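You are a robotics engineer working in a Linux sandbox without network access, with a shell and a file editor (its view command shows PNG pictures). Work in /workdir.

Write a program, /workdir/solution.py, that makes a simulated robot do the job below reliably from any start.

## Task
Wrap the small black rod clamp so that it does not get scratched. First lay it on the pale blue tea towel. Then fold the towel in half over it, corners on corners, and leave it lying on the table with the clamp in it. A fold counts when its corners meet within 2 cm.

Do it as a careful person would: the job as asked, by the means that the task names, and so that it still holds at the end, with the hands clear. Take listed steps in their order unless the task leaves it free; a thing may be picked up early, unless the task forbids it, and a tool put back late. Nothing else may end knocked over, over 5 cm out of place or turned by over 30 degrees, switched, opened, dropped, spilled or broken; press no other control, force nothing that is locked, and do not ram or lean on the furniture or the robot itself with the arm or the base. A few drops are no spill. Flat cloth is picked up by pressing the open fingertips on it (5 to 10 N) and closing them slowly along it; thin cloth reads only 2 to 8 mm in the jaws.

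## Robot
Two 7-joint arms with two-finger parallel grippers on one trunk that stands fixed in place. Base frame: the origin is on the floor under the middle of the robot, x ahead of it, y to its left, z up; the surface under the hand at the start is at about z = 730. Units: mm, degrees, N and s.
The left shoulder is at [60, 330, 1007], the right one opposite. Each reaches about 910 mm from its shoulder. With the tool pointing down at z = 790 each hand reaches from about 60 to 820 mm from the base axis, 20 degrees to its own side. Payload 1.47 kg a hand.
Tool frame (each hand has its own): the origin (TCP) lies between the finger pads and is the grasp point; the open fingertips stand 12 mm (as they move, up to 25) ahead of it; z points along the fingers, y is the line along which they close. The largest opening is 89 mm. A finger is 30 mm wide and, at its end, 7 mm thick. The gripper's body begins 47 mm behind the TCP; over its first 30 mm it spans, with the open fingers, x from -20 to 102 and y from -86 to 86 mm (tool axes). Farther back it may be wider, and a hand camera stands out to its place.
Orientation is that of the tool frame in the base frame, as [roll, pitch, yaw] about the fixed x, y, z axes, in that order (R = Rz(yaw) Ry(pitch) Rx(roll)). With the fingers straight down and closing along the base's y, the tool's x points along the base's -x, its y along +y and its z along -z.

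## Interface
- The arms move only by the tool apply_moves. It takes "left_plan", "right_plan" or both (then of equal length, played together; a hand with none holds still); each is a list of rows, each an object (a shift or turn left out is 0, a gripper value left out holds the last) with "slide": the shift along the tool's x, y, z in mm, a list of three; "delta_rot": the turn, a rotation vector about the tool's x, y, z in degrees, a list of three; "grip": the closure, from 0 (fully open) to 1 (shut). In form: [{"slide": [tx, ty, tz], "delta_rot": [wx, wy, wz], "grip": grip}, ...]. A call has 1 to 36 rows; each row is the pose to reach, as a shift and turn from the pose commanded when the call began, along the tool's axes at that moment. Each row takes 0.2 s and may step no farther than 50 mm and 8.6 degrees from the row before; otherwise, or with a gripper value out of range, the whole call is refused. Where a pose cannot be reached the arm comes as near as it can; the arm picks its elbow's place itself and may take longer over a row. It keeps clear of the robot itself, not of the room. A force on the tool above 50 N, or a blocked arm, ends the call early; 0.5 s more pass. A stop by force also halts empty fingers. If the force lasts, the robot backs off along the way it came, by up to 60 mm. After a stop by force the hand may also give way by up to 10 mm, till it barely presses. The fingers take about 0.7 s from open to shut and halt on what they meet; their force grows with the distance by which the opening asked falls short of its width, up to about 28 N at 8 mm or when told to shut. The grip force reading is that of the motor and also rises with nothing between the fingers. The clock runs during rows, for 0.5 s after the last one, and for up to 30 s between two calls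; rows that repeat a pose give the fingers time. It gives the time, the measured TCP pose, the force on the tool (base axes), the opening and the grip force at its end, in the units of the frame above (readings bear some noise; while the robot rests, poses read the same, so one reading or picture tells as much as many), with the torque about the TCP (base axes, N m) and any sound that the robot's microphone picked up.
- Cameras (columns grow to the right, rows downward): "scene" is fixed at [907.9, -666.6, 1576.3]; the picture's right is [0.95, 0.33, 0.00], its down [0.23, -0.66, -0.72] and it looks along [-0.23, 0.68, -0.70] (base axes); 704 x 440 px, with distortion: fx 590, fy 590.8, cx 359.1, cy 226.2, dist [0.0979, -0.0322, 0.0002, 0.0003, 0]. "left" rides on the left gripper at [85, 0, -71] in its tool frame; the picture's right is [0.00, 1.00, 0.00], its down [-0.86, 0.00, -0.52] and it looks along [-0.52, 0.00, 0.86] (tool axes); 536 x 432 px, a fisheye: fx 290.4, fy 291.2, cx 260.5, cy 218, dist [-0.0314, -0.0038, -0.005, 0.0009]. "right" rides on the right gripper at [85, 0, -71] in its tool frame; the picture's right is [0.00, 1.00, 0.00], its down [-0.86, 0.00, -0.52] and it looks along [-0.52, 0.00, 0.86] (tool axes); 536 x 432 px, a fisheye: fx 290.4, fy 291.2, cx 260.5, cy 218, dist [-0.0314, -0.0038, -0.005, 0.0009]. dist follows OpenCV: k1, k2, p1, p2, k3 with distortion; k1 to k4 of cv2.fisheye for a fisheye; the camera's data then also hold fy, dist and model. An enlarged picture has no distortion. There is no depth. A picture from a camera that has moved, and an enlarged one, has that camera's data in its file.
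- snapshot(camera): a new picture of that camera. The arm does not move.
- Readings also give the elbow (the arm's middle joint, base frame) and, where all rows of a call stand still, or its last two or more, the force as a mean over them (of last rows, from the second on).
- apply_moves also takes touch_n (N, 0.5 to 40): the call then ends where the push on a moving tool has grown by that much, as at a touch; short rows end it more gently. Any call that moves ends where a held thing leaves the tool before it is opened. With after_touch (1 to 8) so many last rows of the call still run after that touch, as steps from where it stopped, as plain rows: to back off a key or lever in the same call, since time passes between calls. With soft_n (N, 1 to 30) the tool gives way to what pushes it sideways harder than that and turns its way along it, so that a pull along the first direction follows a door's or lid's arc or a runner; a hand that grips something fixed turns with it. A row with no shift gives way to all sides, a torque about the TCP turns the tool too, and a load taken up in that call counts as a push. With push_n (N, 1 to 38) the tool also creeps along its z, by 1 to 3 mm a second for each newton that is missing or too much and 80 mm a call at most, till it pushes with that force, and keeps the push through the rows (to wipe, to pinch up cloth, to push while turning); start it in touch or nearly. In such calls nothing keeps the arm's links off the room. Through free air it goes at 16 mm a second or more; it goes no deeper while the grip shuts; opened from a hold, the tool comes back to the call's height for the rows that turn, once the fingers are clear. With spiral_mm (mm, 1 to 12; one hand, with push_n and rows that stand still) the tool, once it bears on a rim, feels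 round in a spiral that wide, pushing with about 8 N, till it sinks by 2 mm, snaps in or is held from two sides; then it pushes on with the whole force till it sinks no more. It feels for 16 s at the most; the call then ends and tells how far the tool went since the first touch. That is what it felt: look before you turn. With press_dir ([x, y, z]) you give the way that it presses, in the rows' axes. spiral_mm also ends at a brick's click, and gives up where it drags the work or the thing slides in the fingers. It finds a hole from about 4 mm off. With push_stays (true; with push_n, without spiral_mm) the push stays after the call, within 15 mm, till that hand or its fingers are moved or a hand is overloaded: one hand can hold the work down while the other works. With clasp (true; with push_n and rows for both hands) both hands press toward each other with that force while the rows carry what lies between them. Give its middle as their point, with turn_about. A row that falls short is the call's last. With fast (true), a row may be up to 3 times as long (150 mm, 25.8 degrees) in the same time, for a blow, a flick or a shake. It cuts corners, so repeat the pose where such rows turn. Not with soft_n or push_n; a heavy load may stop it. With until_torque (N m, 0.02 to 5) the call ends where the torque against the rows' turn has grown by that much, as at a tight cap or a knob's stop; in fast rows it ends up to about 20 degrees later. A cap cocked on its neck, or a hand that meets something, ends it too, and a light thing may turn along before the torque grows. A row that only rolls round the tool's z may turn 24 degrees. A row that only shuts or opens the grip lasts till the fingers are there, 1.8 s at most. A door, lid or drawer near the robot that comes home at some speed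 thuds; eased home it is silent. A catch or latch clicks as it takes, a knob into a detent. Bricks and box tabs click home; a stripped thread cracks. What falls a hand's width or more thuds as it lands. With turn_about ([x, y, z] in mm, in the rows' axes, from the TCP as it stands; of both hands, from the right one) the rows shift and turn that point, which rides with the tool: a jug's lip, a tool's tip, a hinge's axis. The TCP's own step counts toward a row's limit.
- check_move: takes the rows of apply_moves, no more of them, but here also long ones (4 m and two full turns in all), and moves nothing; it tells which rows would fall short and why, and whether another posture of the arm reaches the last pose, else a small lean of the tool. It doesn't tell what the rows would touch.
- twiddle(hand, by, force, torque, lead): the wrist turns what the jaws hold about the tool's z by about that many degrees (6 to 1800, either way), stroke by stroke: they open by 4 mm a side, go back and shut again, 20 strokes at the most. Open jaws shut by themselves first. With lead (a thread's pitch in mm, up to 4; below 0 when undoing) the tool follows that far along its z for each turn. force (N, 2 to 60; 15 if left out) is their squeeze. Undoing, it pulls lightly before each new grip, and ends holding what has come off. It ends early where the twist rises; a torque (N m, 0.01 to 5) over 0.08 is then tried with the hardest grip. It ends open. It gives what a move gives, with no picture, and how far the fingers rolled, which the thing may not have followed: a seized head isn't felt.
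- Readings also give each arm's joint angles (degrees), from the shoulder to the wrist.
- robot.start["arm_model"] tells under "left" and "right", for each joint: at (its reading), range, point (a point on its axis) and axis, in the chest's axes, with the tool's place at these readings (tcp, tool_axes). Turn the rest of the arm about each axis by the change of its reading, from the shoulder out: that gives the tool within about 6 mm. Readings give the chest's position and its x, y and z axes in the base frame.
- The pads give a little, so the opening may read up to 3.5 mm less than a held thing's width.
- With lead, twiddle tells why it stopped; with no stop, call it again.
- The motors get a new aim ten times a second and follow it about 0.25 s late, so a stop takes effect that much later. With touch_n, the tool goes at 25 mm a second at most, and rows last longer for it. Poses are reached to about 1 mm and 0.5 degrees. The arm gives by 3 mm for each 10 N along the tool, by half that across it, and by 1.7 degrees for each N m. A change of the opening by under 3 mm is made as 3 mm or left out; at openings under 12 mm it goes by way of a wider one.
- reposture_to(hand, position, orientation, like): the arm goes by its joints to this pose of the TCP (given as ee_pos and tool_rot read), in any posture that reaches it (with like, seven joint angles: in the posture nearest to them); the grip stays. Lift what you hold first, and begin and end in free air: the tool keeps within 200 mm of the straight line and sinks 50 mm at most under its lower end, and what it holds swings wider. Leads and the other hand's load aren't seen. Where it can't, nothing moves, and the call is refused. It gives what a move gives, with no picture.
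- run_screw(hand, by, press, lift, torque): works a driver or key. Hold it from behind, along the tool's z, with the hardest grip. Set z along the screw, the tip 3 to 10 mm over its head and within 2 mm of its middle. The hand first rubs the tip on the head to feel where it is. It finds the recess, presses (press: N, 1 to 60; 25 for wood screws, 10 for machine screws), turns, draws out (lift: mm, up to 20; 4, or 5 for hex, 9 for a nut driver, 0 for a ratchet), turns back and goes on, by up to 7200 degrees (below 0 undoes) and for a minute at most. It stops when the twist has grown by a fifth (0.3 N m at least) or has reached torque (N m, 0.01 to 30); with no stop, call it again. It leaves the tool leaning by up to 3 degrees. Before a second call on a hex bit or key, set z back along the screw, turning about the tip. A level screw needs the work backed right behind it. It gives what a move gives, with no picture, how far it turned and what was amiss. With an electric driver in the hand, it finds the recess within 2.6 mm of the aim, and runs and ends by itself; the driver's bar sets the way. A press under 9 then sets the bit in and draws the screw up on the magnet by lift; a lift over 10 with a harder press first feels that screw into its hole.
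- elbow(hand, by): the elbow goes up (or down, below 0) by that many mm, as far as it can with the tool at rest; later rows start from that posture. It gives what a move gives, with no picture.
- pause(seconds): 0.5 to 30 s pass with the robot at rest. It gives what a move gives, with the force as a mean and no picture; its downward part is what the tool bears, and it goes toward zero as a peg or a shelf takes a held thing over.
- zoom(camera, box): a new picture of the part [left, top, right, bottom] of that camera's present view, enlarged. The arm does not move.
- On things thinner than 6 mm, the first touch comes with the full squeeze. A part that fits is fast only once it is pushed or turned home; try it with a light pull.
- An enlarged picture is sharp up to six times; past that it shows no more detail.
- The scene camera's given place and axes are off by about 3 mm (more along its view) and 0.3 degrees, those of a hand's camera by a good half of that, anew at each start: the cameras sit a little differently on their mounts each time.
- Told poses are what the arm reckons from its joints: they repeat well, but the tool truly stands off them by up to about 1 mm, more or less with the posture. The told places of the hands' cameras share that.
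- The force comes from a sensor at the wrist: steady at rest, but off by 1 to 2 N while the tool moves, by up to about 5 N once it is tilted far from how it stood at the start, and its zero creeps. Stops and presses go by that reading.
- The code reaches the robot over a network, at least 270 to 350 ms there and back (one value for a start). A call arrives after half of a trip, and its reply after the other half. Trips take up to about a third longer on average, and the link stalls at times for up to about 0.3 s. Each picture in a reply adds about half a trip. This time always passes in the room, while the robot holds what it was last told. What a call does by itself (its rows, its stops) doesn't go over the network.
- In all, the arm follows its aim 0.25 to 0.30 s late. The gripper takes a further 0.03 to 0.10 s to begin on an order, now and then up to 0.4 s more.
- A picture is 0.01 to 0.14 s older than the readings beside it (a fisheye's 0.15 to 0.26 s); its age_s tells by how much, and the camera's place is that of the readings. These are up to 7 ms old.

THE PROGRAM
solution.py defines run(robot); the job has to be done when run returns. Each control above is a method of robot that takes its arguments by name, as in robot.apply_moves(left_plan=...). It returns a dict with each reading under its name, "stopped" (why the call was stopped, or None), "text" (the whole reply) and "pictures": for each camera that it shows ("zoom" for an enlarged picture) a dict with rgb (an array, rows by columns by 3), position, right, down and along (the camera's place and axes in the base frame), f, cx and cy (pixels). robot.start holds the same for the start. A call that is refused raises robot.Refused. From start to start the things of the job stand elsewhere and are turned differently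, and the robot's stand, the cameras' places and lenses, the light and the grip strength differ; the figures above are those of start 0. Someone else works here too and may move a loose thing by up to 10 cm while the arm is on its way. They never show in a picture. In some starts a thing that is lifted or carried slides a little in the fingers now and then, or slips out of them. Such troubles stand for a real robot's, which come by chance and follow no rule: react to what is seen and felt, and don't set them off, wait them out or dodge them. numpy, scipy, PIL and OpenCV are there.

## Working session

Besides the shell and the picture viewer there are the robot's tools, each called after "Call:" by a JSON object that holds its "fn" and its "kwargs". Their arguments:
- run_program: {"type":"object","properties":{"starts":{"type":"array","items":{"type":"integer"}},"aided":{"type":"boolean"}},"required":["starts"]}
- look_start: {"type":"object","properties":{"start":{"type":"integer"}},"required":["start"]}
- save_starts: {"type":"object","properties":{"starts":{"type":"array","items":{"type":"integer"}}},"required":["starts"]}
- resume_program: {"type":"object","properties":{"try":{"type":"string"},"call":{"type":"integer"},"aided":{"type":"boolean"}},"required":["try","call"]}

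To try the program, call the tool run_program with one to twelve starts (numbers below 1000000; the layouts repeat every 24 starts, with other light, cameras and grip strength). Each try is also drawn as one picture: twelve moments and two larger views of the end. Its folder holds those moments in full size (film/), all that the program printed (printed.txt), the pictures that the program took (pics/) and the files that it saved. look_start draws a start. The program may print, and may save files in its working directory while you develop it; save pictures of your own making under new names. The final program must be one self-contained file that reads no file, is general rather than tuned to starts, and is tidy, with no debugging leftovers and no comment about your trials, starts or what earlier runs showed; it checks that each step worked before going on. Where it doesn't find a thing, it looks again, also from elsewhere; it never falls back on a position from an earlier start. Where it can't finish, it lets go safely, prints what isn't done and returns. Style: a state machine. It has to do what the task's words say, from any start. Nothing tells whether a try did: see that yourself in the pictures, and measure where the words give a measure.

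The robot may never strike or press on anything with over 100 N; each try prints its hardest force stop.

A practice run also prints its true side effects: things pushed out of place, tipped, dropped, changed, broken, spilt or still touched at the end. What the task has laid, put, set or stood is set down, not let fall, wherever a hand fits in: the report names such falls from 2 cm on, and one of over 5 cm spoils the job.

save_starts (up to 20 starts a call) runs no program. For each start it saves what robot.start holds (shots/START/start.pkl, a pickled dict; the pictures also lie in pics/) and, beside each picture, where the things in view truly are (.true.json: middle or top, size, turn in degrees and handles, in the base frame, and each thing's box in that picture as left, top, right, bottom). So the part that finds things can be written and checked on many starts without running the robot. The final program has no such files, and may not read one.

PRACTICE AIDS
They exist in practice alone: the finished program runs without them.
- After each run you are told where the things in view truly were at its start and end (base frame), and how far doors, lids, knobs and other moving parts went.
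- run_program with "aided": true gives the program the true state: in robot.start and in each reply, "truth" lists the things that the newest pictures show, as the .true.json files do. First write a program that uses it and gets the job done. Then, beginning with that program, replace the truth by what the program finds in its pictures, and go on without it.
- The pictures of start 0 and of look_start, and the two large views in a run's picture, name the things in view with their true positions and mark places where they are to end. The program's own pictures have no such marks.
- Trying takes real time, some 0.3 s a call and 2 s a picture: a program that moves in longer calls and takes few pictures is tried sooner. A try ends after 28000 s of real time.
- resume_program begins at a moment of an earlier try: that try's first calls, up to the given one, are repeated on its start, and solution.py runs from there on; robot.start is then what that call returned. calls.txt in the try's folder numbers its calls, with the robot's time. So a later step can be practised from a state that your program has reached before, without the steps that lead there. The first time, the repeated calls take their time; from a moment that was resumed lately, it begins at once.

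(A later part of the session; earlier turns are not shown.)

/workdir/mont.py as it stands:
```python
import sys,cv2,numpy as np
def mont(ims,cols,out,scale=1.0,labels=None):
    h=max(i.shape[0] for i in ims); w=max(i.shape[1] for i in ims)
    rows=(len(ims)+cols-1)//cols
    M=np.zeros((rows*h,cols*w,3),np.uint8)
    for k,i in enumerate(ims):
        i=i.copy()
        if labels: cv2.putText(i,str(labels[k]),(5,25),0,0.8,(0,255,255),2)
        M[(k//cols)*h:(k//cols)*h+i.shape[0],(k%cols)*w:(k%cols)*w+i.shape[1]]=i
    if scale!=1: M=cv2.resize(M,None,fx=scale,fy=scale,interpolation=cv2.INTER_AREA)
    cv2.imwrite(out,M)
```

View /workdir/v/scene0.png

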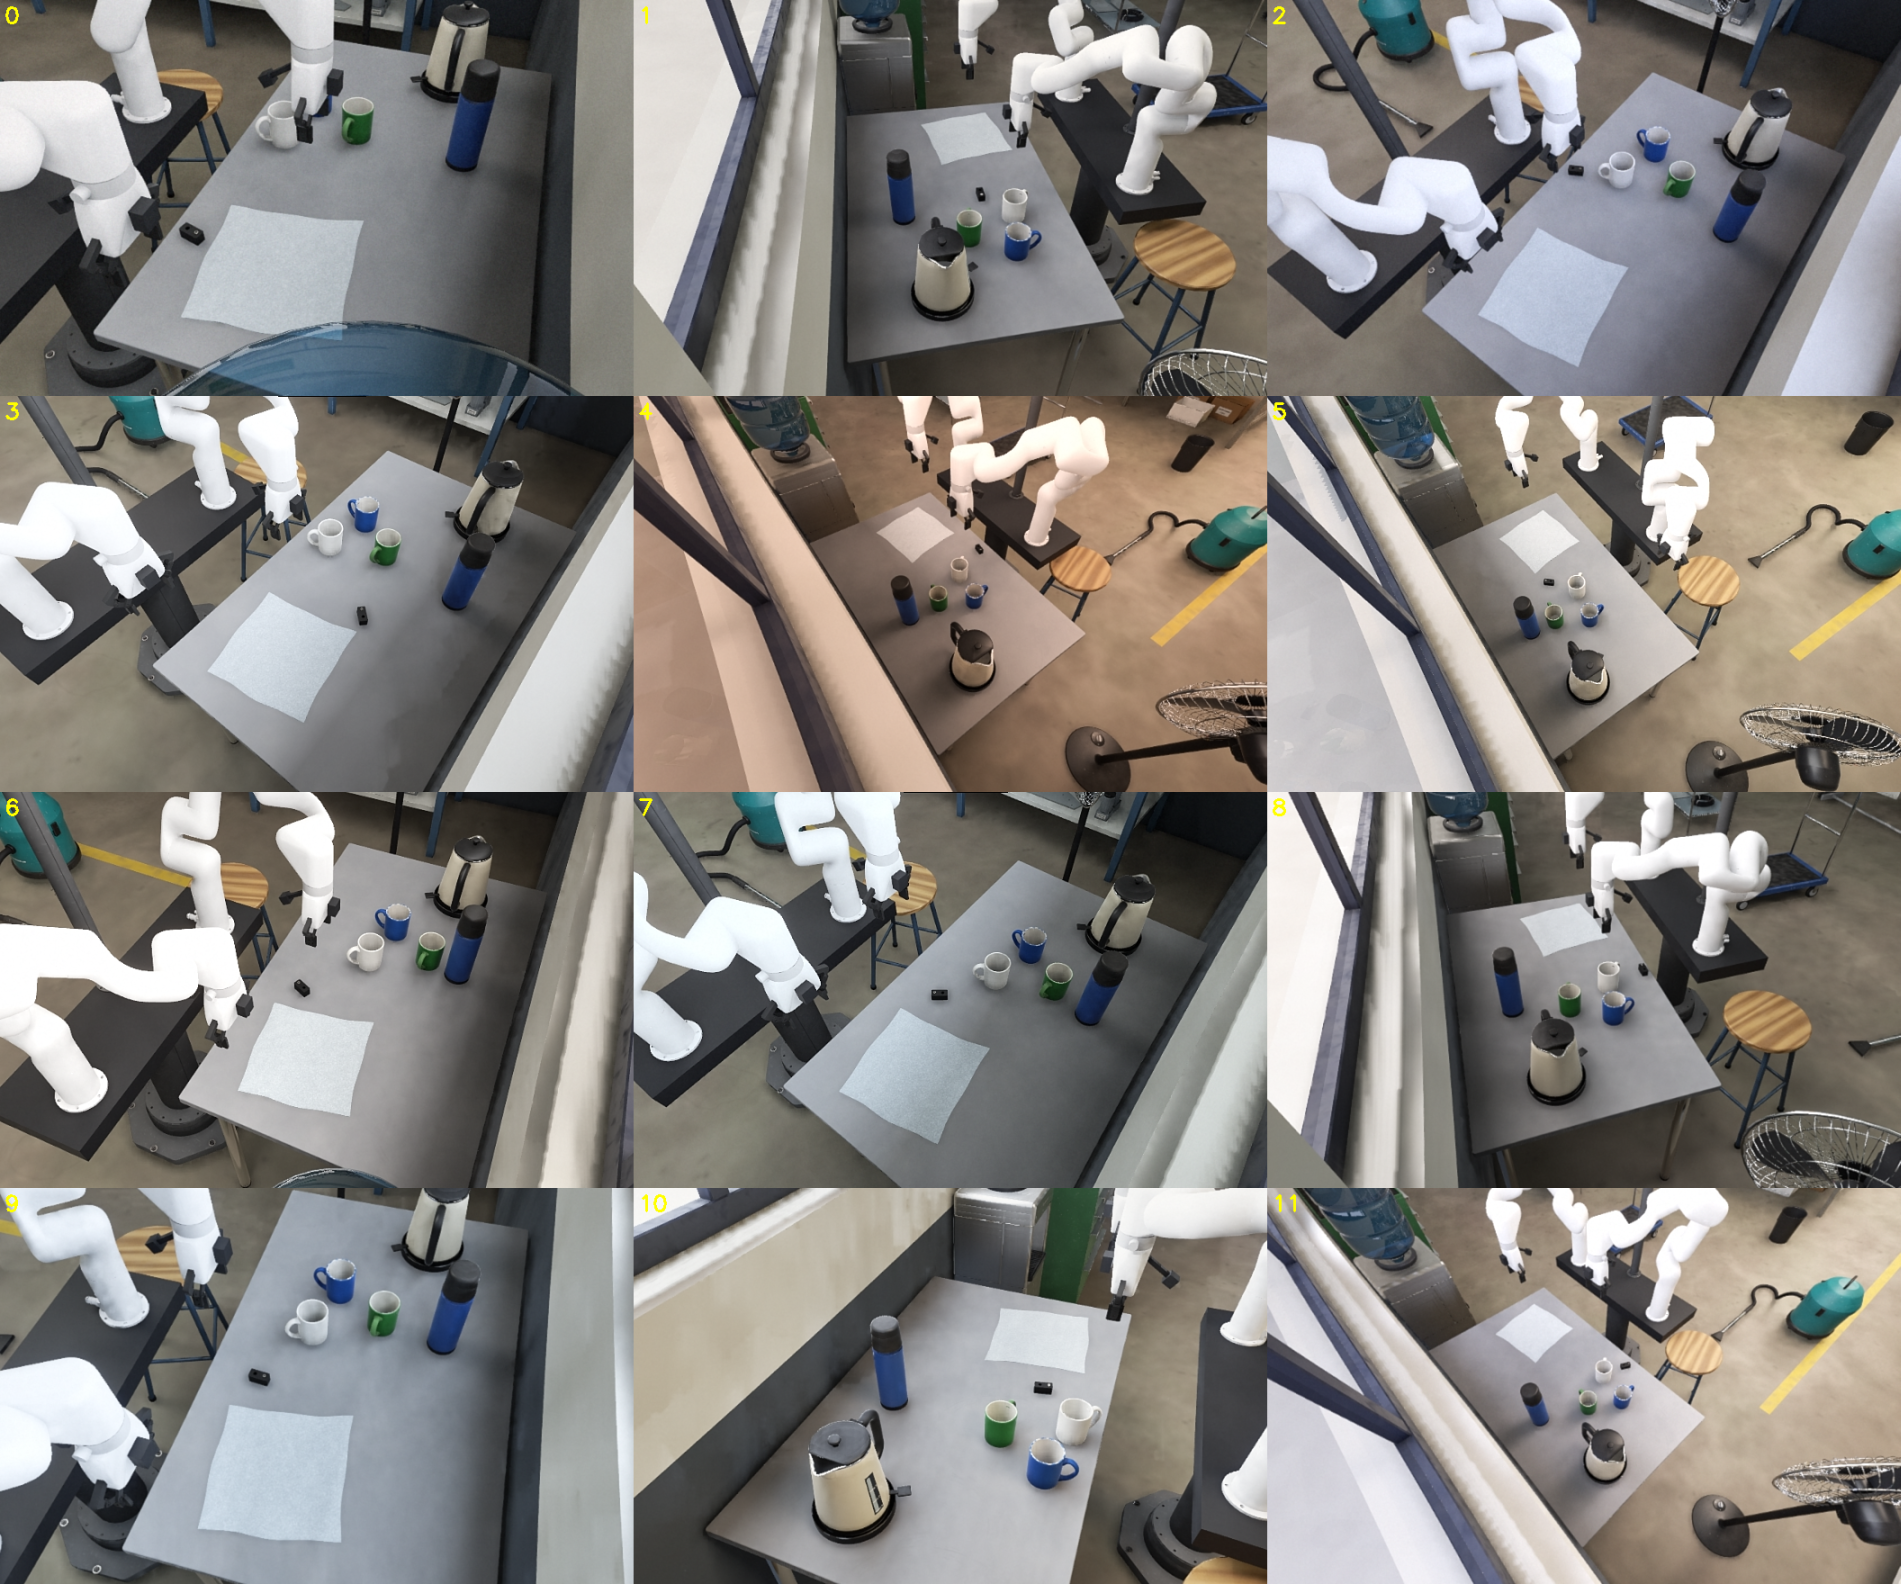

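View /workdir/v/scene12.png

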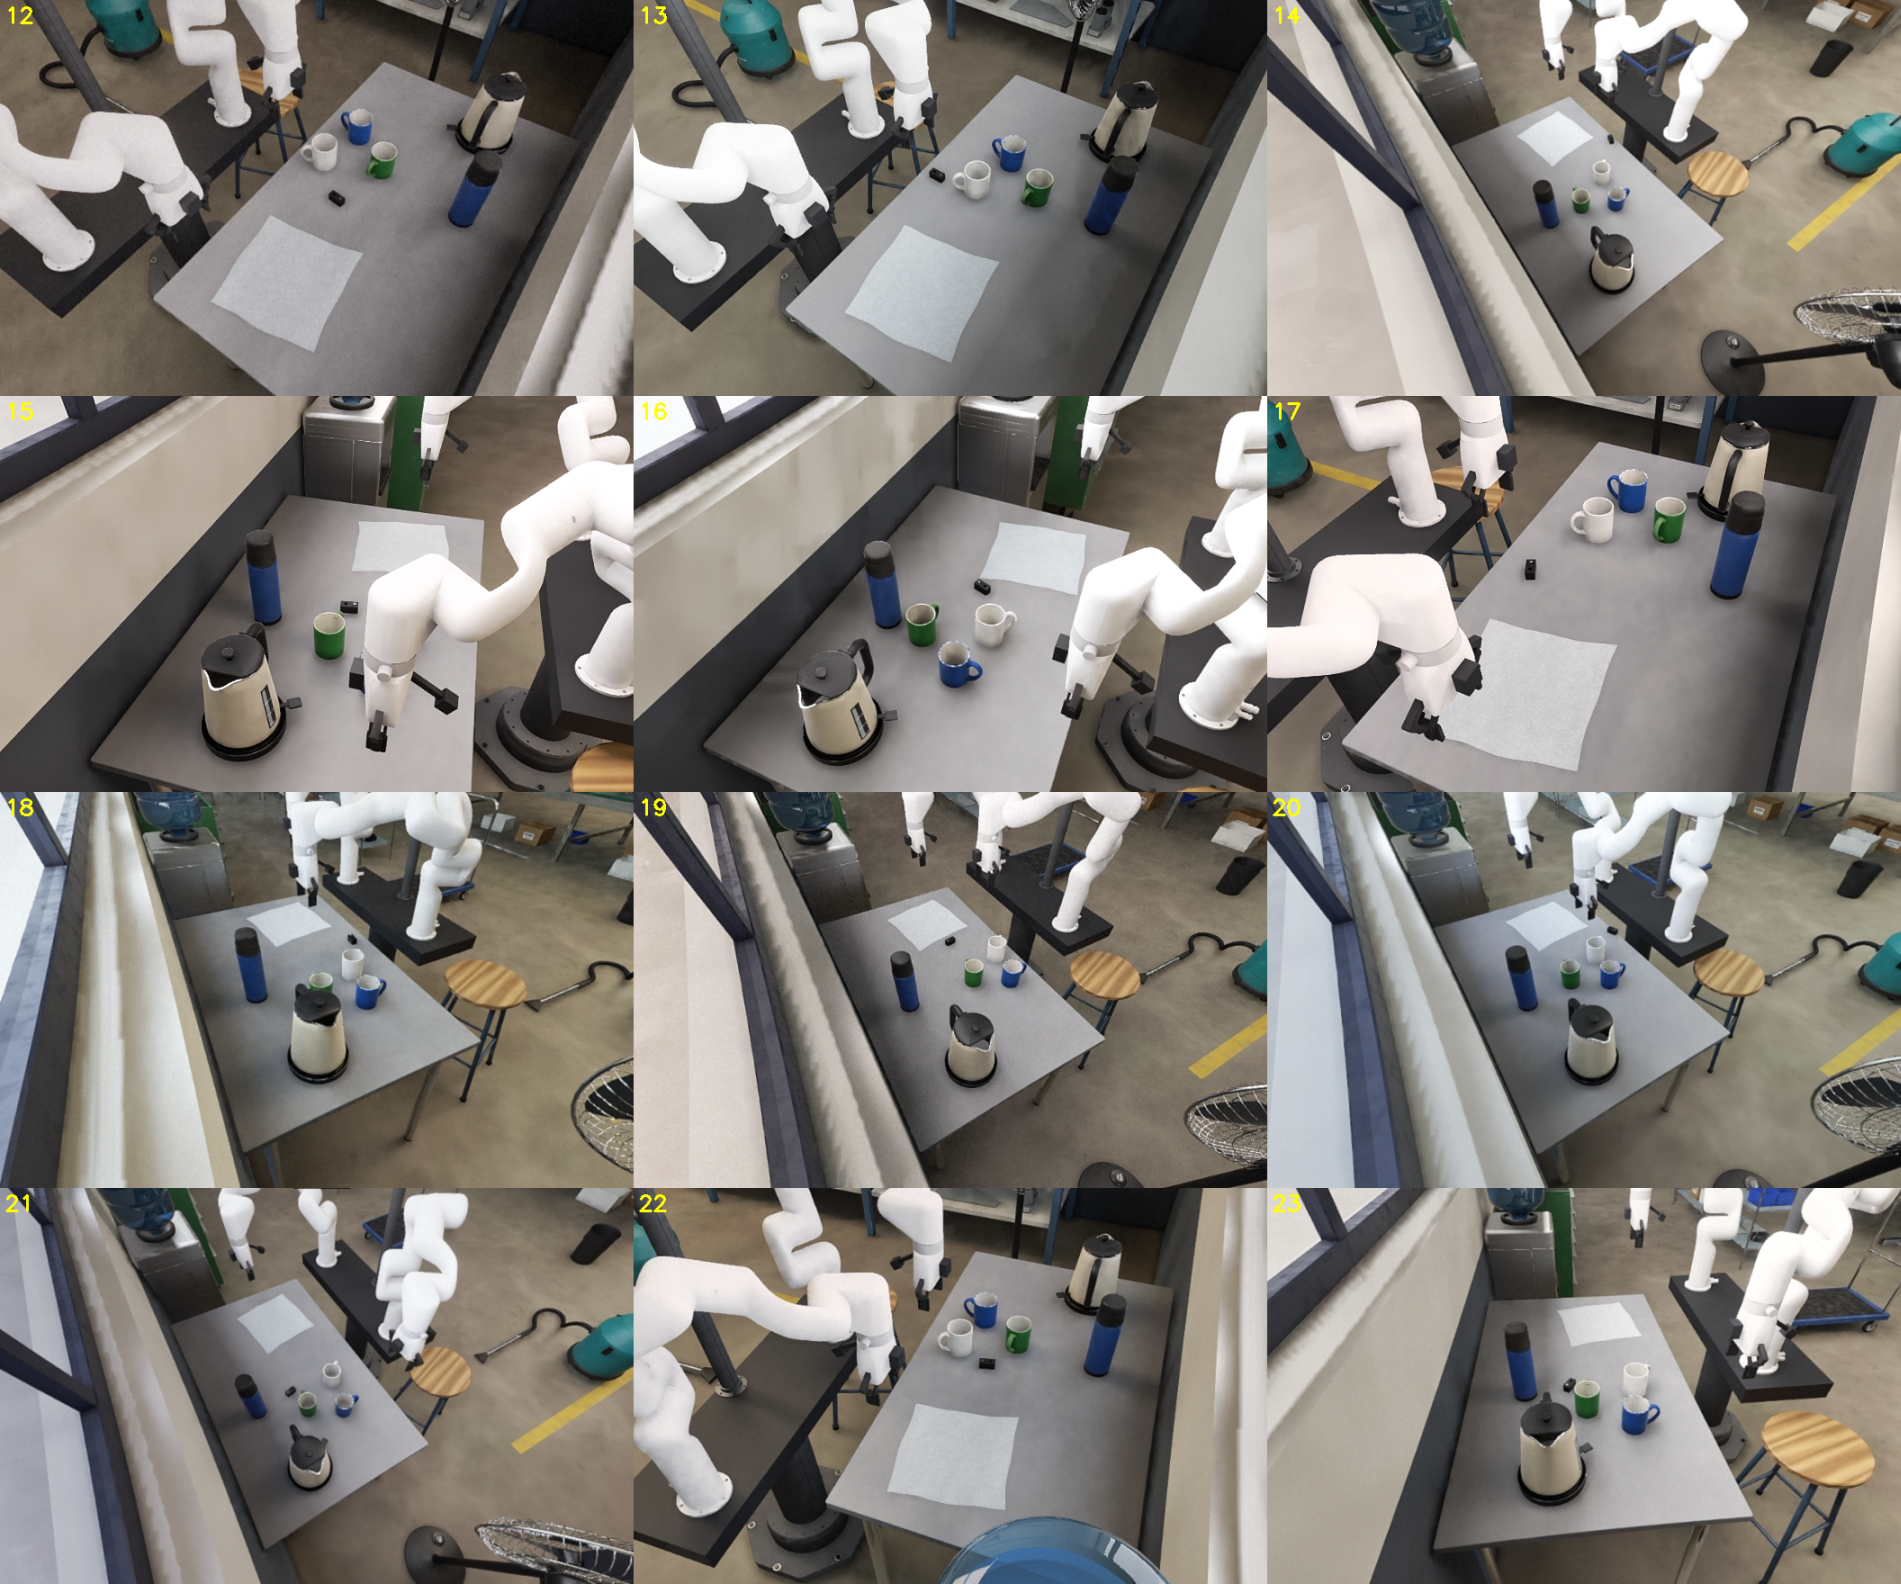

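```bash
cd /workdir; cat > tab.py <<'E'
import json,pickle,numpy as np
for i in range(40):
    T={}
    th=[]
    for c in ('scene','left','right'):
        for t in json.load(open(f'shots/{i}/pics/000_{c}.true.json'))['things']:
            k=(t['name'],tuple(t.get('centre',t.get('top'))))
            if k not in T: T[k]=t
    s=pickle.load(open(f'shots/{i}/start.pkl','rb'))
    cl=[t for t in T.values() if t['name']=='rod clamp']
    tw=[t for t in T.values() if t['name']=='tea towel'][0]
    tb=[t for t in T.values() if 'table' in t['name']][0]
    C=np.array(tw['corners'])[:,:2]
    sides=np.linalg.norm(C-np.roll(C,1,0),axis=1).round()
    e=C[1]-C[0]
    mugs=[t['centre'][:2] for t in T.values() if t['name']=='mug']
    print(i,'clamp',[(c['centre'],c['size'],c['yaw'],c['tilt']) for c in cl],'towel',tw['centre'],sides,round(np.degrees(np.arctan2(e[1],e[0]))),'table',tb['top'],tb['yaw'],'dmug',round(min(np.linalg.norm(np.array(m)-cl[0]['centre'][:2]) for m in mugs)))
    if i<24: print('      L',s['left_ee_pos'],s['left_tool_rot'],'R',s['right_ee_pos'],s['right_tool_rot'],mugs, set(t['name'] for t in T.values())-{'mug','rod clamp','tea towel','flask cup','vacuum flask','tea table top'})
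E
python3 tab.py
```

```text
0 clamp [([397.0, -37.0, 742.0], [50.0, 24.0, 24.0], -14.0, 0)] towel [599.0, -51.0, 731.0] [304. 302. 303. 302.] 10 table [715.0, 300.0, 730.0] -90.0 dmug 370
      L [605.2, 150.6, 951.2] [-180.0, 0.0, 180.0] R [468.9, -265.9, 957.9] [180.0, 0.0, -180.0] [[443.0, 330.0], [623.0, 400.0], [473.0, 500.0]] set()
1 clamp [([620.0, 289.0, 742.0], [50.0, 24.0, 24.0], 91.0, 0)] towel [599.0, -101.0, 731.0] [304. 302. 303. 302.] 10 table [715.0, 250.0, 730.0] -90.0 dmug 149
      L [484.6, 224.5, 930.4] [180.0, 0.0, 180.0] R [564.3, -250.7, 946.5] [-180.0, 0.0, 179.9] [[520.0, 400.0], [700.0, 470.0], [550.0, 570.0]] set()
2 clamp [([347.0, 319.0, 742.0], [50.0, 24.0, 24.0], 28.0, 0)] towel [549.0, -51.0, 731.0] [304. 302. 303. 302.] 10 table [665.0, 300.0, 730.0] -90.0 dmug 133
      L [427.7, 176.4, 1011.7] [180.0, 0.0, 179.9] R [439.8, -144.7, 992.0] [-180.0, 0.0, 179.9] [[470.0, 369.0], [650.0, 439.0], [500.0, 539.0]] set()
3 clamp [([763.0, 228.0, 742.0], [50.0, 24.0, 24.0], 135.0, 0)] towel [649.0, -1.0, 731.0] [304. 302. 303. 302.] 10 table [765.0, 350.0, 730.0] -90.0 dmug 235
      L [478.9, 237.8, 934.8] [-180.0, 0.0, 179.8] R [431.4, -169.1, 1007.6] [-179.9, 0.0, 180.0] [[506.0, 380.0], [686.0, 450.0], [536.0, 550.0]] set()
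4 clamp [([352.0, 212.0, 742.0], [50.0, 24.0, 24.0], 81.0, 0)] towel [549.0, -101.0, 731.0] [304. 302. 303. 302.] 10 table [665.0, 250.0, 730.0] -90.0 dmug 186
      L [484.8, 224.7, 1005.4] [-180.0, 0.1, 180.0] R [424.8, -183.9, 1024.3] [-180.0, 0.1, -180.0] [[525.0, 280.0], [556.0, 450.0], [706.0, 350.0]] set()
5 clamp [([700.0, 269.0, 742.0], [50.0, 24.0, 24.0], -41.0, 0)] towel [599.0, -1.0, 731.0] [304. 302. 303. 302.] 10 table [715.0, 350.0, 730.0] -90.0 dmug 289
      L [322.0, 632.9, 1040.5] [180.0, 0.0, 179.9] R [556.0, -194.9, 964.5] [-179.9, 0.1, 180.0] [[632.0, 550.0]] set()
6 clamp [([436.0, 205.0, 742.0], [50.0, 24.0, 24.0], 155.0, 0)] towel [549.0, -1.0, 731.0] [304. 302. 303. 302.] 10 table [665.0, 350.0, 730.0] -90.0 dmug 220
      L [475.4, 243.5, 966.6] [180.0, 0.0, -180.0] R [437.9, -149.0, 1003.7] [-180.0, 0.0, 180.0] [[569.0, 380.0], [599.0, 550.0], [749.0, 450.0]] set()
7 clamp [([550.0, 234.0, 742.0], [50.0, 24.0, 24.0], -143.0, 0)] towel [649.0, -1.0, 731.0] [304. 302. 303. 302.] 10 table [765.0, 350.0, 730.0] -90.0 dmug 172
      L [400.2, 232.5, 1035.5] [-179.9, 0.0, 180.0] R [448.3, -116.5, 1004.8] [-180.0, 0.0, 179.9] [[640.0, 380.0]] set()
8 clamp [([372.0, 387.0, 742.0], [50.0, 24.0, 24.0], -91.0, 0)] towel [599.0, -1.0, 731.0] [304. 302. 303. 302.] 10 table [715.0, 350.0, 730.0] -90.0 dmug 152
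      L [534.8, 342.0, 967.3] [-180.0, 0.1, 180.0] R [503.7, -97.4, 986.8] [180.0, 0.0, 180.0] [[520.0, 421.0], [700.0, 491.0], [550.0, 591.0]] set()
9 clamp [([477.0, 218.0, 742.0], [50.0, 24.0, 24.0], -4.0, 0)] towel [599.0, -1.0, 731.0] [304. 302. 303. 302.] 10 table [715.0, 350.0, 730.0] -90.0 dmug 179
      L [404.9, 223.6, 1040.2] [180.0, 0.0, 179.9] R [428.3, -175.6, 1008.0] [-180.0, 0.0, -180.0] [[553.0, 380.0]] set()
10 clamp [([576.0, 151.0, 742.0], [50.0, 24.0, 24.0], -166.0, 0)] towel [649.0, -101.0, 731.0] [304. 302. 303. 302.] 10 table [765.0, 250.0, 730.0] -90.0 dmug 178
      L [440.2, 140.8, 1039.5] [180.0, 0.0, 179.9] R [496.1, -300.0, 986.8] [-180.0, -0.1, 179.9] [[453.0, 280.0], [633.0, 350.0], [483.0, 450.0]] set()
11 clamp [([455.0, 461.0, 742.0], [50.0, 24.0, 24.0], 152.0, 0)] towel [649.0, -51.0, 731.0] [304. 302. 303. 302.] 10 table [765.0, 300.0, 730.0] -90.0 dmug 122
      L [419.5, 195.8, 1026.8] [180.0, 0.0, 180.0] R [579.4, -222.4, 945.9] [-179.9, 0.1, -180.0] [[570.0, 419.0]] set()
12 clamp [([564.0, 238.0, 742.0], [50.0, 24.0, 24.0], -7.0, 0)] towel [599.0, -51.0, 731.0] [304. 302. 303. 302.] 10 table [715.0, 300.0, 730.0] -90.0 dmug 162
      L [399.7, 233.8, 1040.1] [-180.0, 0.0, -180.0] R [433.4, -162.2, 1015.5] [180.0, 0.0, -180.0] [[431.0, 330.0], [461.0, 500.0], [612.0, 400.0]] set()
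13 clamp [([401.0, 284.0, 742.0], [50.0, 24.0, 24.0], -1.0, 0)] towel [599.0, -51.0, 731.0] [304. 302. 303. 302.] 10 table [715.0, 300.0, 730.0] -90.0 dmug 120
      L [425.6, 180.9, 1019.5] [180.0, 0.0, 179.9] R [424.8, -183.7, 1009.0] [-180.0, 0.0, 180.0] [[520.0, 299.0], [550.0, 469.0], [700.0, 369.0]] set()
14 clamp [([370.0, 155.0, 742.0], [50.0, 24.0, 24.0], -110.0, 0)] towel [599.0, -51.0, 731.0] [304. 302. 303. 302.] 10 table [715.0, 300.0, 730.0] -90.0 dmug 260
      L [434.3, 160.4, 1035.7] [-180.0, 0.0, 180.0] R [469.9, -196.6, 976.6] [180.0, 0.0, 179.9] [[562.0, 330.0]] set()
15 clamp [([690.0, 260.0, 742.0], [50.0, 24.0, 24.0], -171.0, 0)] towel [599.0, -101.0, 731.0] [304. 302. 303. 302.] 10 table [715.0, 250.0, 730.0] -90.0 dmug 145
      L [521.8, 748.7, 945.9] [180.0, 0.1, -179.9] R [560.0, -200.9, 961.3] [180.0, 0.0, 179.9] [[550.0, 506.0], [700.0, 405.0], [520.0, 335.0]] {'kettle switch', 'kettle lid', 'kettle base', 'kettle'}
16 clamp [([700.0, 175.0, 742.0], [50.0, 24.0, 24.0], -17.0, 0)] towel [599.0, -51.0, 731.0] [304. 302. 303. 302.] 10 table [715.0, 300.0, 730.0] -90.0 dmug 186
      L [349.3, 606.3, 1001.5] [-179.9, -0.1, 179.9] R [519.9, -202.5, 987.2] [-180.0, 0.0, 179.9] [[628.0, 500.0], [598.0, 330.0]] {'kettle switch'}
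17 clamp [([441.0, 254.0, 742.0], [50.0, 24.0, 24.0], 114.0, 0)] towel [599.0, -51.0, 731.0] [304. 302. 303. 302.] 10 table [715.0, 300.0, 730.0] -90.0 dmug 209
      L [432.3, 164.8, 1016.1] [-180.0, 0.0, 179.9] R [609.6, -251.9, 959.8] [-179.9, -0.1, 179.9] [[520.0, 447.0]] {'water cooler cold paddle'}
18 clamp [([361.0, 236.0, 742.0], [50.0, 24.0, 24.0], -93.0, 0)] towel [549.0, -51.0, 731.0] [304. 302. 303. 302.] 10 table [665.0, 300.0, 730.0] -90.0 dmug 223
      L [583.2, 262.2, 992.3] [-180.0, 0.0, 180.0] R [435.8, -154.8, 1019.9] [180.0, 0.0, 179.9] [[470.0, 431.0], [650.0, 501.0], [500.0, 601.0]] set()
19 clamp [([623.0, 149.0, 742.0], [50.0, 24.0, 24.0], 10.0, 0)] towel [649.0, -51.0, 731.0] [304. 302. 303. 302.] 10 table [765.0, 300.0, 730.0] -90.0 dmug 233
      L [466.3, 171.3, 1028.7] [179.9, 0.0, -180.0] R [562.0, -288.2, 933.0] [180.0, 0.1, 179.9] [[477.0, 330.0], [657.0, 400.0], [507.0, 500.0]] set()
20 clamp [([308.0, 137.0, 742.0], [50.0, 24.0, 24.0], 114.0, 0)] towel [549.0, -101.0, 731.0] [304. 302. 303. 302.] 10 table [665.0, 250.0, 730.0] -90.0 dmug 198
      L [503.3, 205.3, 952.7] [-180.0, 0.0, 180.0] R [553.0, -263.2, 978.8] [-180.0, 0.1, 179.9] [[470.0, 250.0], [650.0, 320.0], [500.0, 421.0]] set()
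21 clamp [([680.0, 387.0, 742.0], [50.0, 24.0, 24.0], 13.0, 0)] towel [549.0, -51.0, 731.0] [304. 302. 303. 302.] 10 table [665.0, 300.0, 730.0] -90.0 dmug 106
      L [323.0, 632.0, 1039.5] [-179.8, 0.0, -179.8] R [587.4, -204.9, 946.4] [-180.0, 0.1, -180.0] [[500.0, 589.0], [470.0, 418.0], [650.0, 489.0]] {'kettle switch'}
22 clamp [([579.0, 348.0, 742.0], [50.0, 24.0, 24.0], -166.0, 0)] towel [599.0, -1.0, 731.0] [303. 302. 303. 302.] 10 table [715.0, 350.0, 730.0] -90.0 dmug 118
      L [427.4, 279.0, 1013.0] [-180.0, 0.0, -180.0] R [455.4, -83.1, 1029.8] [-180.0, 0.0, -180.0] [[459.0, 380.0], [489.0, 550.0], [639.0, 450.0]] set()
23 clamp [([751.0, 379.0, 742.0], [50.0, 24.0, 24.0], 54.0, 0)] towel [599.0, -51.0, 731.0] [304. 302. 303. 302.] 10 table [715.0, 300.0, 730.0] -90.0 dmug 233
      L [326.7, 628.5, 987.9] [-179.9, 0.0, -180.0] R [432.8, -163.5, 1030.5] [-180.0, 0.0, -180.0] [[550.0, 583.0], [520.0, 412.0]] set()
24 clamp [([397.0, -37.0, 742.0], [50.0, 24.0, 24.0], -14.0, 0)] towel [599.0, -51.0, 731.0] [304. 302. 303. 302.] 10 table [715.0, 300.0, 730.0] -90.0 dmug 370
25 clamp [([620.0, 289.0, 742.0], [50.0, 24.0, 24.0], 91.0, 0)] towel [599.0, -101.0, 731.0] [304. 302. 303. 302.] 10 table [715.0, 250.0, 730.0] -90.0 dmug 149
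26 clamp [([347.0, 319.0, 742.0], [50.0, 24.0, 24.0], 28.0, 0)] towel [549.0, -51.0, 731.0] [304. 302. 303. 302.] 10 table [665.0, 300.0, 730.0] -90.0 dmug 133
27 clamp [([763.0, 228.0, 742.0], [50.0, 24.0, 24.0], 135.0, 0)] towel [649.0, -1.0, 731.0] [304. 302. 303. 302.] 10 table [765.0, 350.0, 730.0] -90.0 dmug 299
28 clamp [([352.0, 212.0, 742.0], [50.0, 24.0, 24.0], 81.0, 0)] towel [549.0, -101.0, 731.0] [303. 302. 303. 302.] 10 table [665.0, 250.0, 730.0] -90.0 dmug 186
29 clamp [([700.0, 269.0, 742.0], [50.0, 24.0, 24.0], -41.0, 0)] towel [599.0, -1.0, 731.0] [303. 302. 303. 302.] 10 table [715.0, 350.0, 730.0] -90.0 dmug 289
30 clamp [([436.0, 205.0, 742.0], [50.0, 24.0, 24.0], 155.0, 0)] towel [549.0, -1.0, 731.0] [304. 302. 303. 302.] 10 table [665.0, 350.0, 730.0] -90.0 dmug 220
31 clamp [([550.0, 234.0, 742.0], [50.0, 24.0, 24.0], -143.0, 0)] towel [649.0, -1.0, 731.0] [304. 302. 303. 302.] 10 table [765.0, 350.0, 730.0] -90.0 dmug 172
32 clamp [([372.0, 387.0, 742.0], [50.0, 24.0, 24.0], -91.0, 0)] towel [599.0, -1.0, 731.0] [304. 302. 303. 302.] 10 table [715.0, 350.0, 730.0] -90.0 dmug 152
33 clamp [([477.0, 218.0, 742.0], [50.0, 24.0, 24.0], -4.0, 0)] towel [599.0, -1.0, 731.0] [304. 302. 303. 302.] 10 table [715.0, 350.0, 730.0] -90.0 dmug 179
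34 clamp [([576.0, 151.0, 742.0], [50.0, 24.0, 24.0], -166.0, 0)] towel [649.0, -101.0, 731.0] [304. 302. 303. 302.] 10 table [765.0, 250.0, 730.0] -90.0 dmug 178
35 clamp [([455.0, 461.0, 742.0], [50.0, 24.0, 24.0], 152.0, 0)] towel [649.0, -51.0, 731.0] [303. 302. 303. 302.] 10 table [765.0, 300.0, 730.0] -90.0 dmug 122
36 clamp [([564.0, 238.0, 742.0], [50.0, 24.0, 24.0], -7.0, 0)] towel [599.0, -51.0, 731.0] [304. 302. 303. 302.] 10 table [715.0, 300.0, 730.0] -90.0 dmug 162
37 clamp [([401.0, 284.0, 742.0], [50.0, 24.0, 24.0], -1.0, 0)] towel [599.0, -51.0, 731.0] [304. 302. 303. 302.] 10 table [715.0, 300.0, 730.0] -90.0 dmug 120
38 clamp [([370.0, 155.0, 742.0], [50.0, 24.0, 24.0], -110.0, 0)] towel [599.0, -51.0, 731.0] [304. 302. 303. 302.] 10 table [715.0, 300.0, 730.0] -90.0 dmug 260
39 clamp [([690.0, 260.0, 742.0], [50.0, 24.0, 24.0], -171.0, 0)] towel [599.0, -101.0, 731.0] [304. 302. 303. 302.] 10 table [715.0, 250.0, 730.0] -90.0 dmug 145
```

Call:
{"fn": "look_start", "kwargs": {"start": 13}}

```text
t: 0.0
left_ee_pos: [425.6, 180.9, 1019.5]
left_tool_rot: [180.0, 0.0, 179.9]
left_force: [0.0, 0.0, 0.0]
left_wrist_torque: [0.0, 0.0, 0.0]
left_grip_width: 88.9
left_gripper_force: 0.1
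left_joint angles: [38.9, -16.7, -14.8, 124.7, -4.5, 71.5, -154.0]
left_elbow: [41.0, 363.0, 1301.9]
right_ee_pos: [424.8, -183.7, 1009.0]
right_tool_rot: [-180.0, 0.0, 180.0]
right_force: [0.0, 0.0, 0.0]
right_wrist_torque: [0.0, 0.0, 0.0]
right_grip_width: 88.9
right_gripper_force: 0.1
right_joint angles: [81.6, -27.4, -50.5, 125.7, -21.7, 73.7, -139.1]
right_elbow: [84.9, -439.9, 1283.2]
chest position: [-0.1, 0.0, 1007.0]
chest axes: [[1.0, -0.0004, 0.0], [0.0004, 1.0, 0.0], [0.0, 0.0, 1.0]]
pictures: runs/003_start13/pics/000_scene.png, runs/003_start13/pics/000_right.png, runs/003_start13/pics/000_left.png
```

```bash
cd /workdir; python3 -c "
from mont import *
for c in ('left','right'):
    mont([cv2.imread(f'shots/{i}/pics/000_{c}.png') for i in range(0,24)],6,f'v/{c}.png',0.6,list(range(24)))
"
```

```text
(no output)
```

View /workdir/v/left.png

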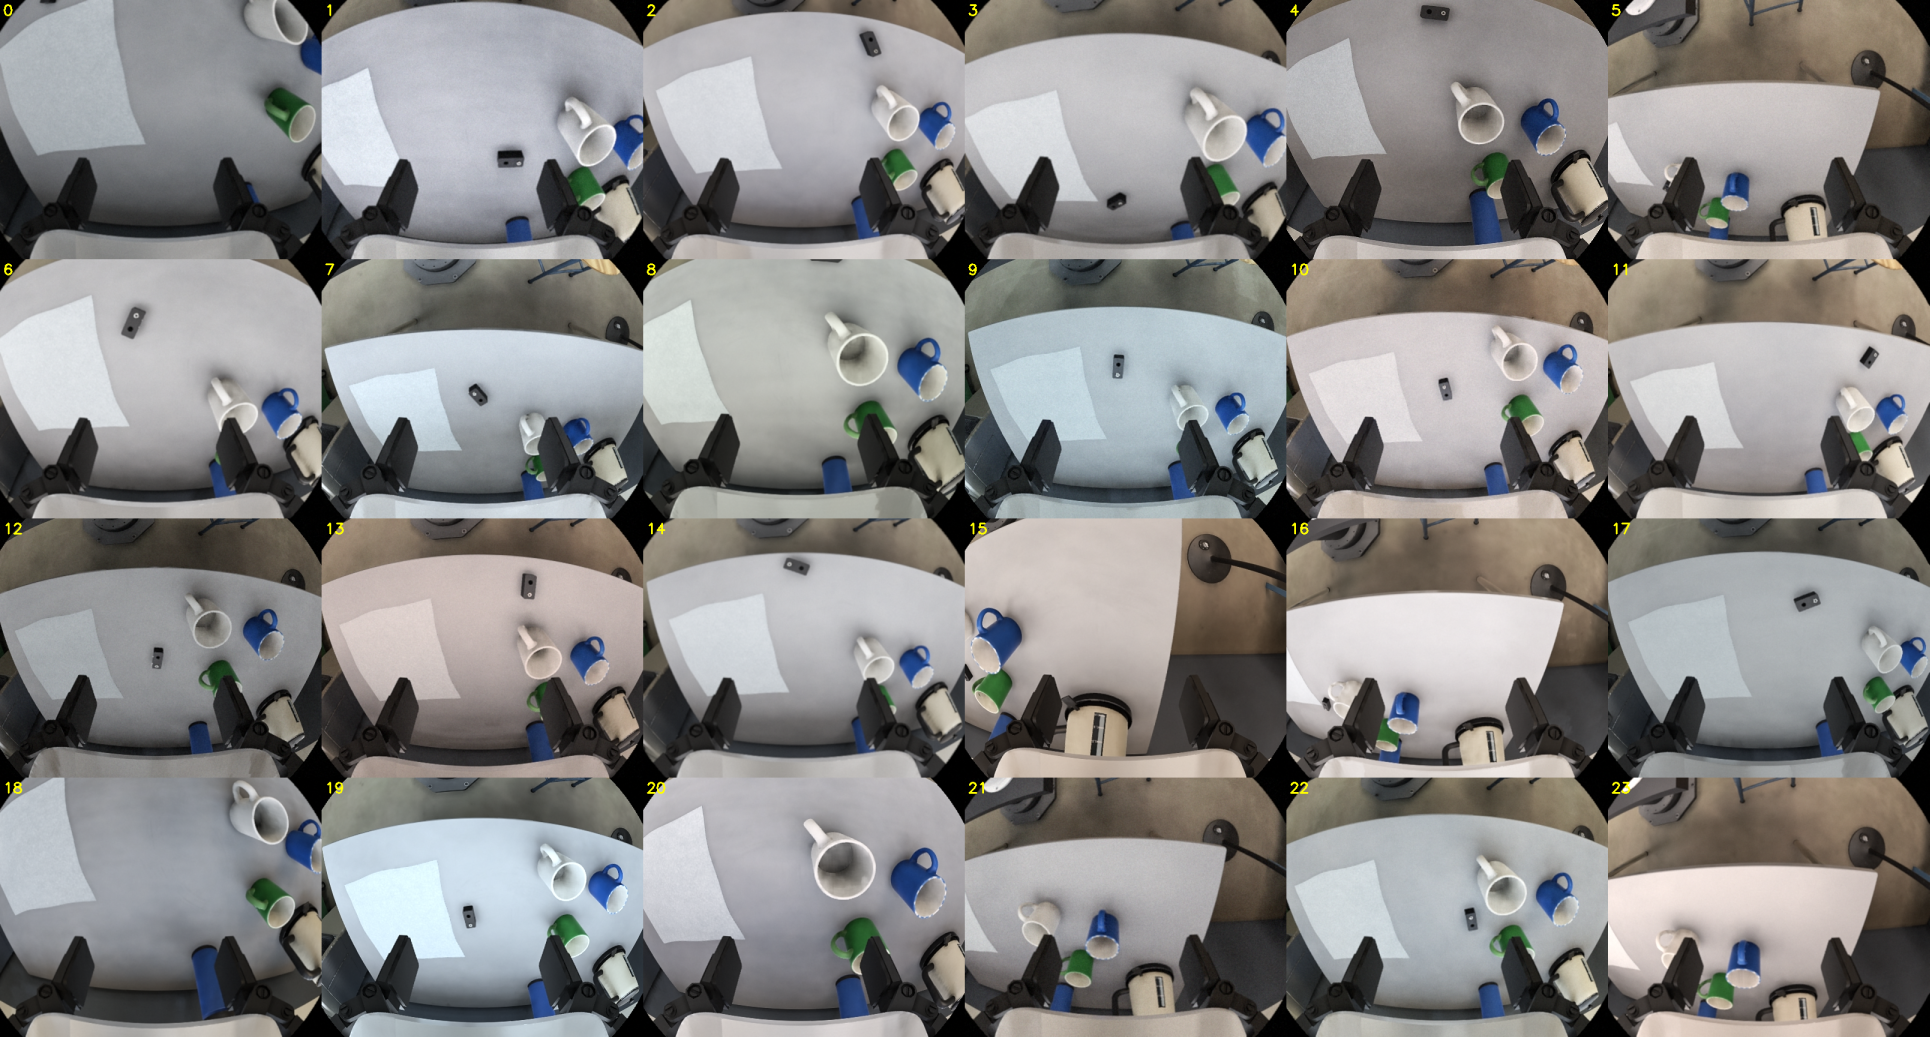

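View /workdir/v/right.png

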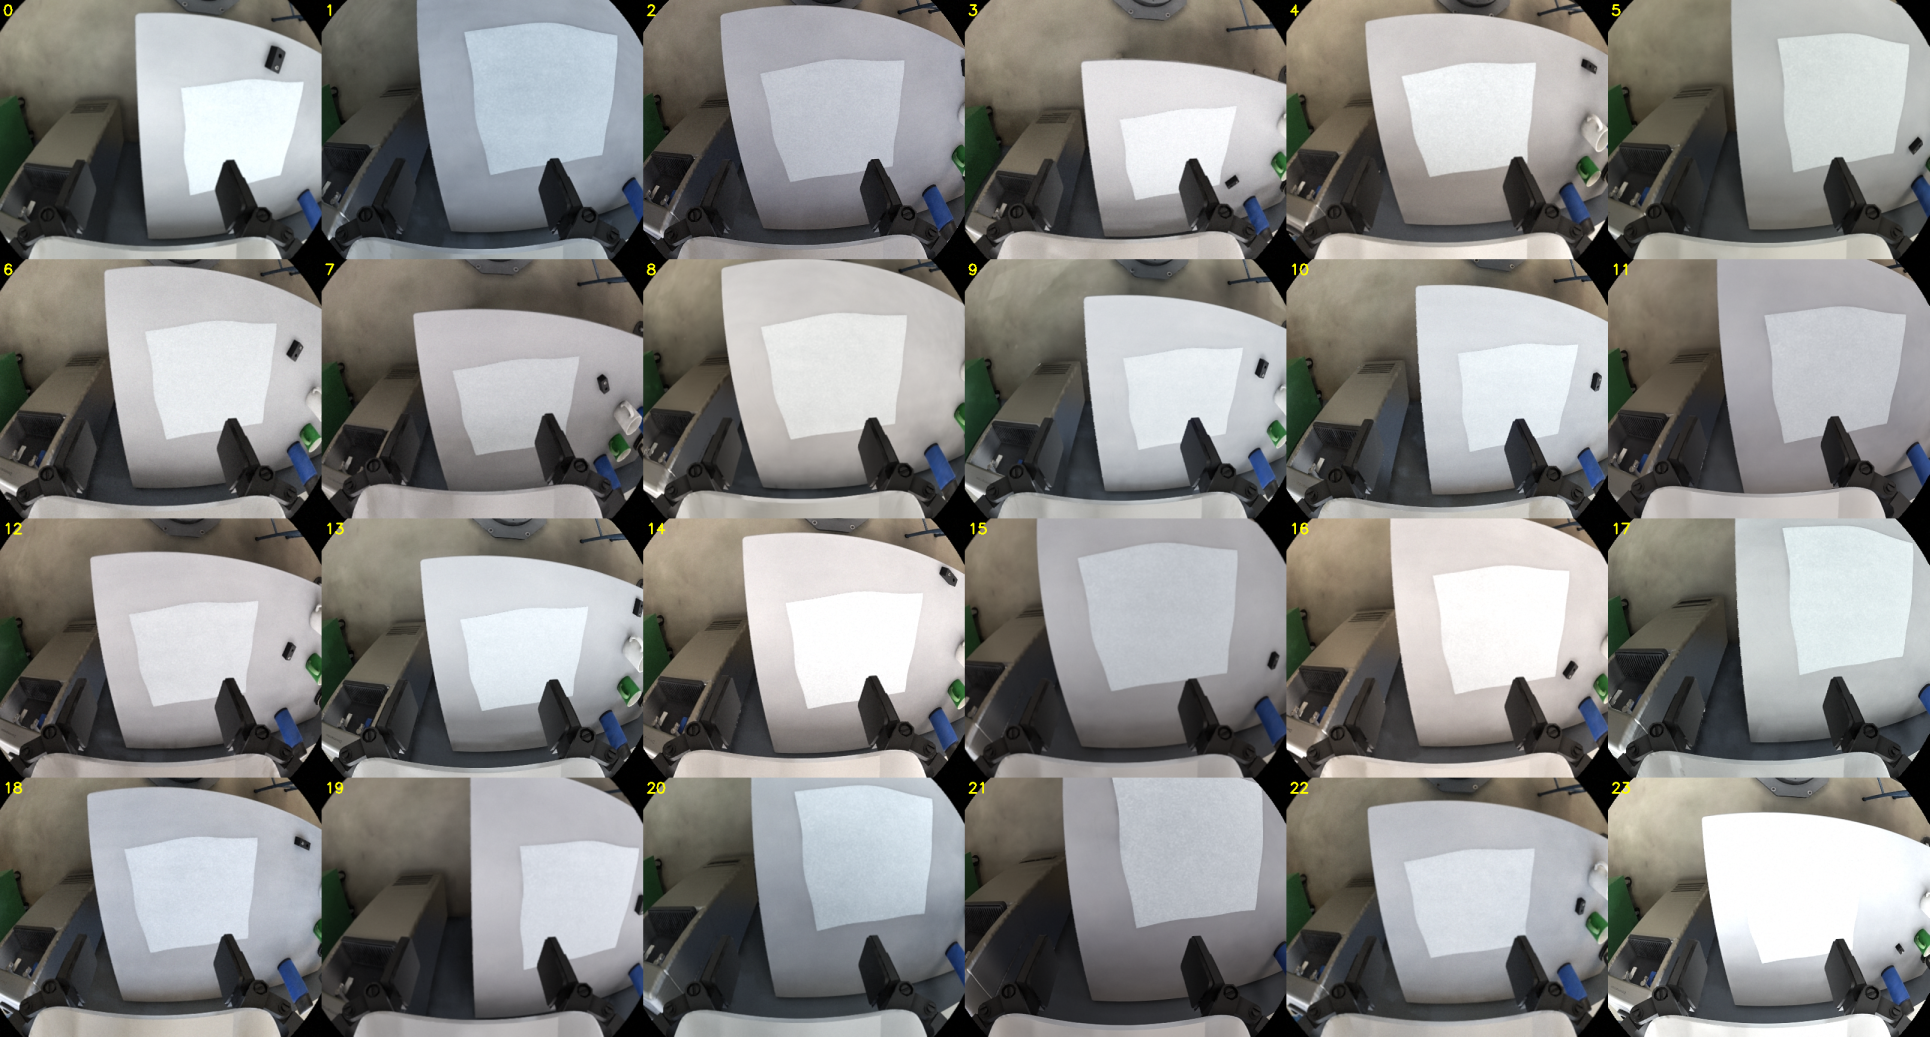

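View /workdir/runs/003_start13/pics/000_scene.png

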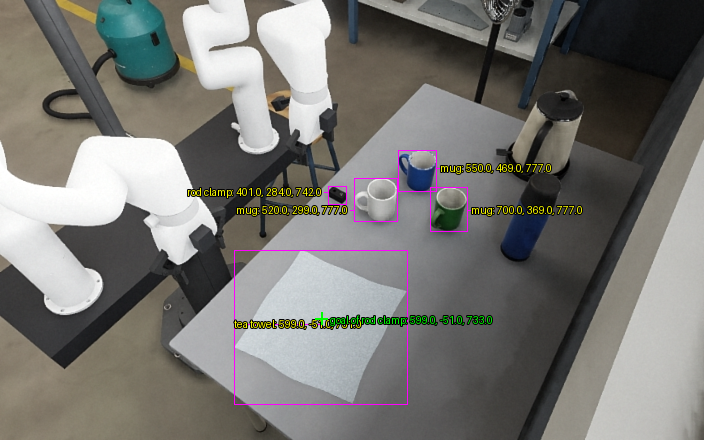

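```bash
mkdir -p /workdir/dev; cd /workdir; cat > dev/base.py <<'E'
import numpy as np, cv2, pickle, json
from scipy.spatial.transform import Rotation as Rot, Slerp
np.set_printoptions(precision=1, suppress=True, linewidth=200)
HANDS=('left','right')
def down(yaw, tilt=0.0, tdir=0.0):
    """yaw: direction (deg) the camera looks (tool -x); tilt: fingers lean toward base direction tdir"""
    R=Rot.from_euler('z',yaw,degrees=True)*Rot.from_matrix(np.diag([-1.,1,-1]))
    a=np.radians(tdir)
    return Rot.from_rotvec(np.radians(tilt)*np.array([np.sin(a),-np.cos(a),0]))*R
class Arms:
    def __init__(s,robot):
        s.r=robot; s.last=robot.start; s.truth=robot.start.get('truth'); s.n=0
    def pose(s,h):
        return np.array(s.last[h+'_ee_pos'],float), Rot.from_euler('xyz',s.last[h+'_tool_rot'],degrees=True)
    def note(s,o,tag=''):
        s.last=o; s.n+=1
        if o.get('truth'): s.truth=o['truth']
        print(s.n,tag,'t',o['t'],'stop',o['stopped'],list(o.get('pictures',{}).keys()))
        for h in HANDS: print('     ',h,o[h+'_ee_pos'],o[h+'_tool_rot'],'F',o[h+'_force'],'w',o[h+'_grip_width'],o[h+'_gripper_force'])
        return o
    def rows(s,h,way):
        p0,R0=s.pose(h); out=[]
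        for p,R,g in way:
            r={'slide':[float(v) for v in R0.inv().apply(np.array(p)-p0)],'delta_rot':[float(v) for v in (R0.inv()*R).as_rotvec(degrees=True)]}
            if g is not None: r['grip']=float(g)
            out.append(r)
        return out
    def play(s,ways,tag='',**kw):
        n=len(next(iter(ways.values())))
        for i in range(0,n,36):
            o=s.note(s.r.apply_moves(**{h+'_plan':s.rows(h,w[i:i+36]) for h,w in ways.items()},**kw),tag)
            if o['stopped']: break
        return o
    def go(s,goals,step=40,tag='',grip=None,**kw):
        n=1
        for h,(p,R) in goals.items():
            p0,R0=s.pose(h)
            n=max(n,int(np.ceil(np.linalg.norm(np.array(p)-p0)/step)),int(np.ceil((R0.inv()*R).magnitude()/np.radians(7.5))))
        ways={}
        for h,(p,R) in goals.items():
            p0,R0=s.pose(h); d=(R0.inv()*R).as_rotvec()
            ways[h]=[(p0+(np.array(p)-p0)*k/n,R0*Rot.from_rotvec(d*k/n),grip) for k in range(1,n+1)]
        return s.play(ways,tag,**kw)
    def thing(s,name):
        T=s.truth
        if isinstance(T,dict): T=T.get('things',T)
        return [t for t in T if t['name']==name]
    def towel(s):
        t=s.thing('tea towel')
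        if t: print('   towel',{k:v for k,v in t[0].items() if k not in('name','box','corners')})
        return t[0] if t else None
def save(name,pic):
    cv2.imwrite(name+'.png',pic['rgb'][...,::-1])
def project(pic,P):
    P=np.atleast_2d(np.array(P,float))-pic['position']
    x,y,z=P@pic['right'],P@pic['down'],P@pic['along']
    d=pic.get('dist')
    if pic.get('model')=='fisheye':
        r=np.hypot(x,y)+1e-9; t=np.arctan2(r,z); td=t*(1+d[0]*t**2+d[1]*t**4+d[2]*t**6+d[3]*t**8)
        u,v=x/r*td,y/r*td
    else:
        u,v=x/z,y/z
        if d is not None:
            r2=u*u+v*v; k=1+d[0]*r2+d[1]*r2**2+d[4]*r2**3
            u,v=u*k+2*d[2]*u*v+d[3]*(r2+2*u*u),v*k+d[2]*(r2+2*v*v)+2*d[3]*u*v
    return np.stack([u*pic['f']+pic['cx'],v*pic.get('fy',pic['f'])+pic['cy']],-1)
def zoom_at(A,P,half,name):
    uv=project(A.r.start['pictures']['scene'],P)[0]
    box=[int(max(0,uv[0]-half*1.6)),int(max(0,uv[1]-half)),int(min(704,uv[0]+half*1.6)),int(min(440,uv[1]+half))]
    o=A.r.zoom(camera='scene',box=box); save(name,o['pictures']['zoom']); return o
E
cat > dev/e1.py <<'E'
def run(robot):
    A=Arms(robot)
    print(robot.start['truth'])
    C=np.array(A.towel()['corners'])
    c=C.mean(0)
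    near=sorted(C,key=lambda p:p[0])[:2]; far=sorted(C,key=lambda p:p[0])[2:]
    N=dict(zip(('right','left'),sorted(near,key=lambda p:p[1]))); F=dict(zip(('right','left'),sorted(far,key=lambda p:p[1])))
    u=(F['left']+F['right']-N['left']-N['right']); u/=np.linalg.norm(u); v=np.array([-u[1],u[0],0]); yaw=np.degrees(np.arctan2(u[1],u[0]))
    sg={'left':-1,'right':1}
    zoom_at(A,N['left'],40,'z0')
    G={h:N[h]+u*15+v*sg[h]*28 for h in HANDS}
    R=down(yaw)
    A.go({h:(G[h]+[0,0,120],R) for h in HANDS},grip=0.5,tag='above')
    A.go({h:(G[h]+[0,0,32],R) for h in HANDS},tag='near')
    o=A.play({h:[(*A.pose(h),None)]*10 for h in HANDS},push_n=7,tag='press')
    print(o['text'])
    o=A.play({h:[(*A.pose(h),g) for g in list(np.linspace(0.5,1,15))+[1,1,1]] for h in HANDS},push_n=7,tag='close')
    print(o['text'])
    A.towel()
    zoom_at(A,N['left'],40,'z1')
    A.go({h:(A.pose(h)[0]+u*15+[0,0,60],R) for h in HANDS},step=10,tag='lift')
    A.towel()
    zoom_at(A,N['left']+[0,0,30],40,'z2')
    zoom_at(A,c,110,'z3')
E
cat dev/base.py dev/e1.py > solution.py
```

```text
(no output)
```

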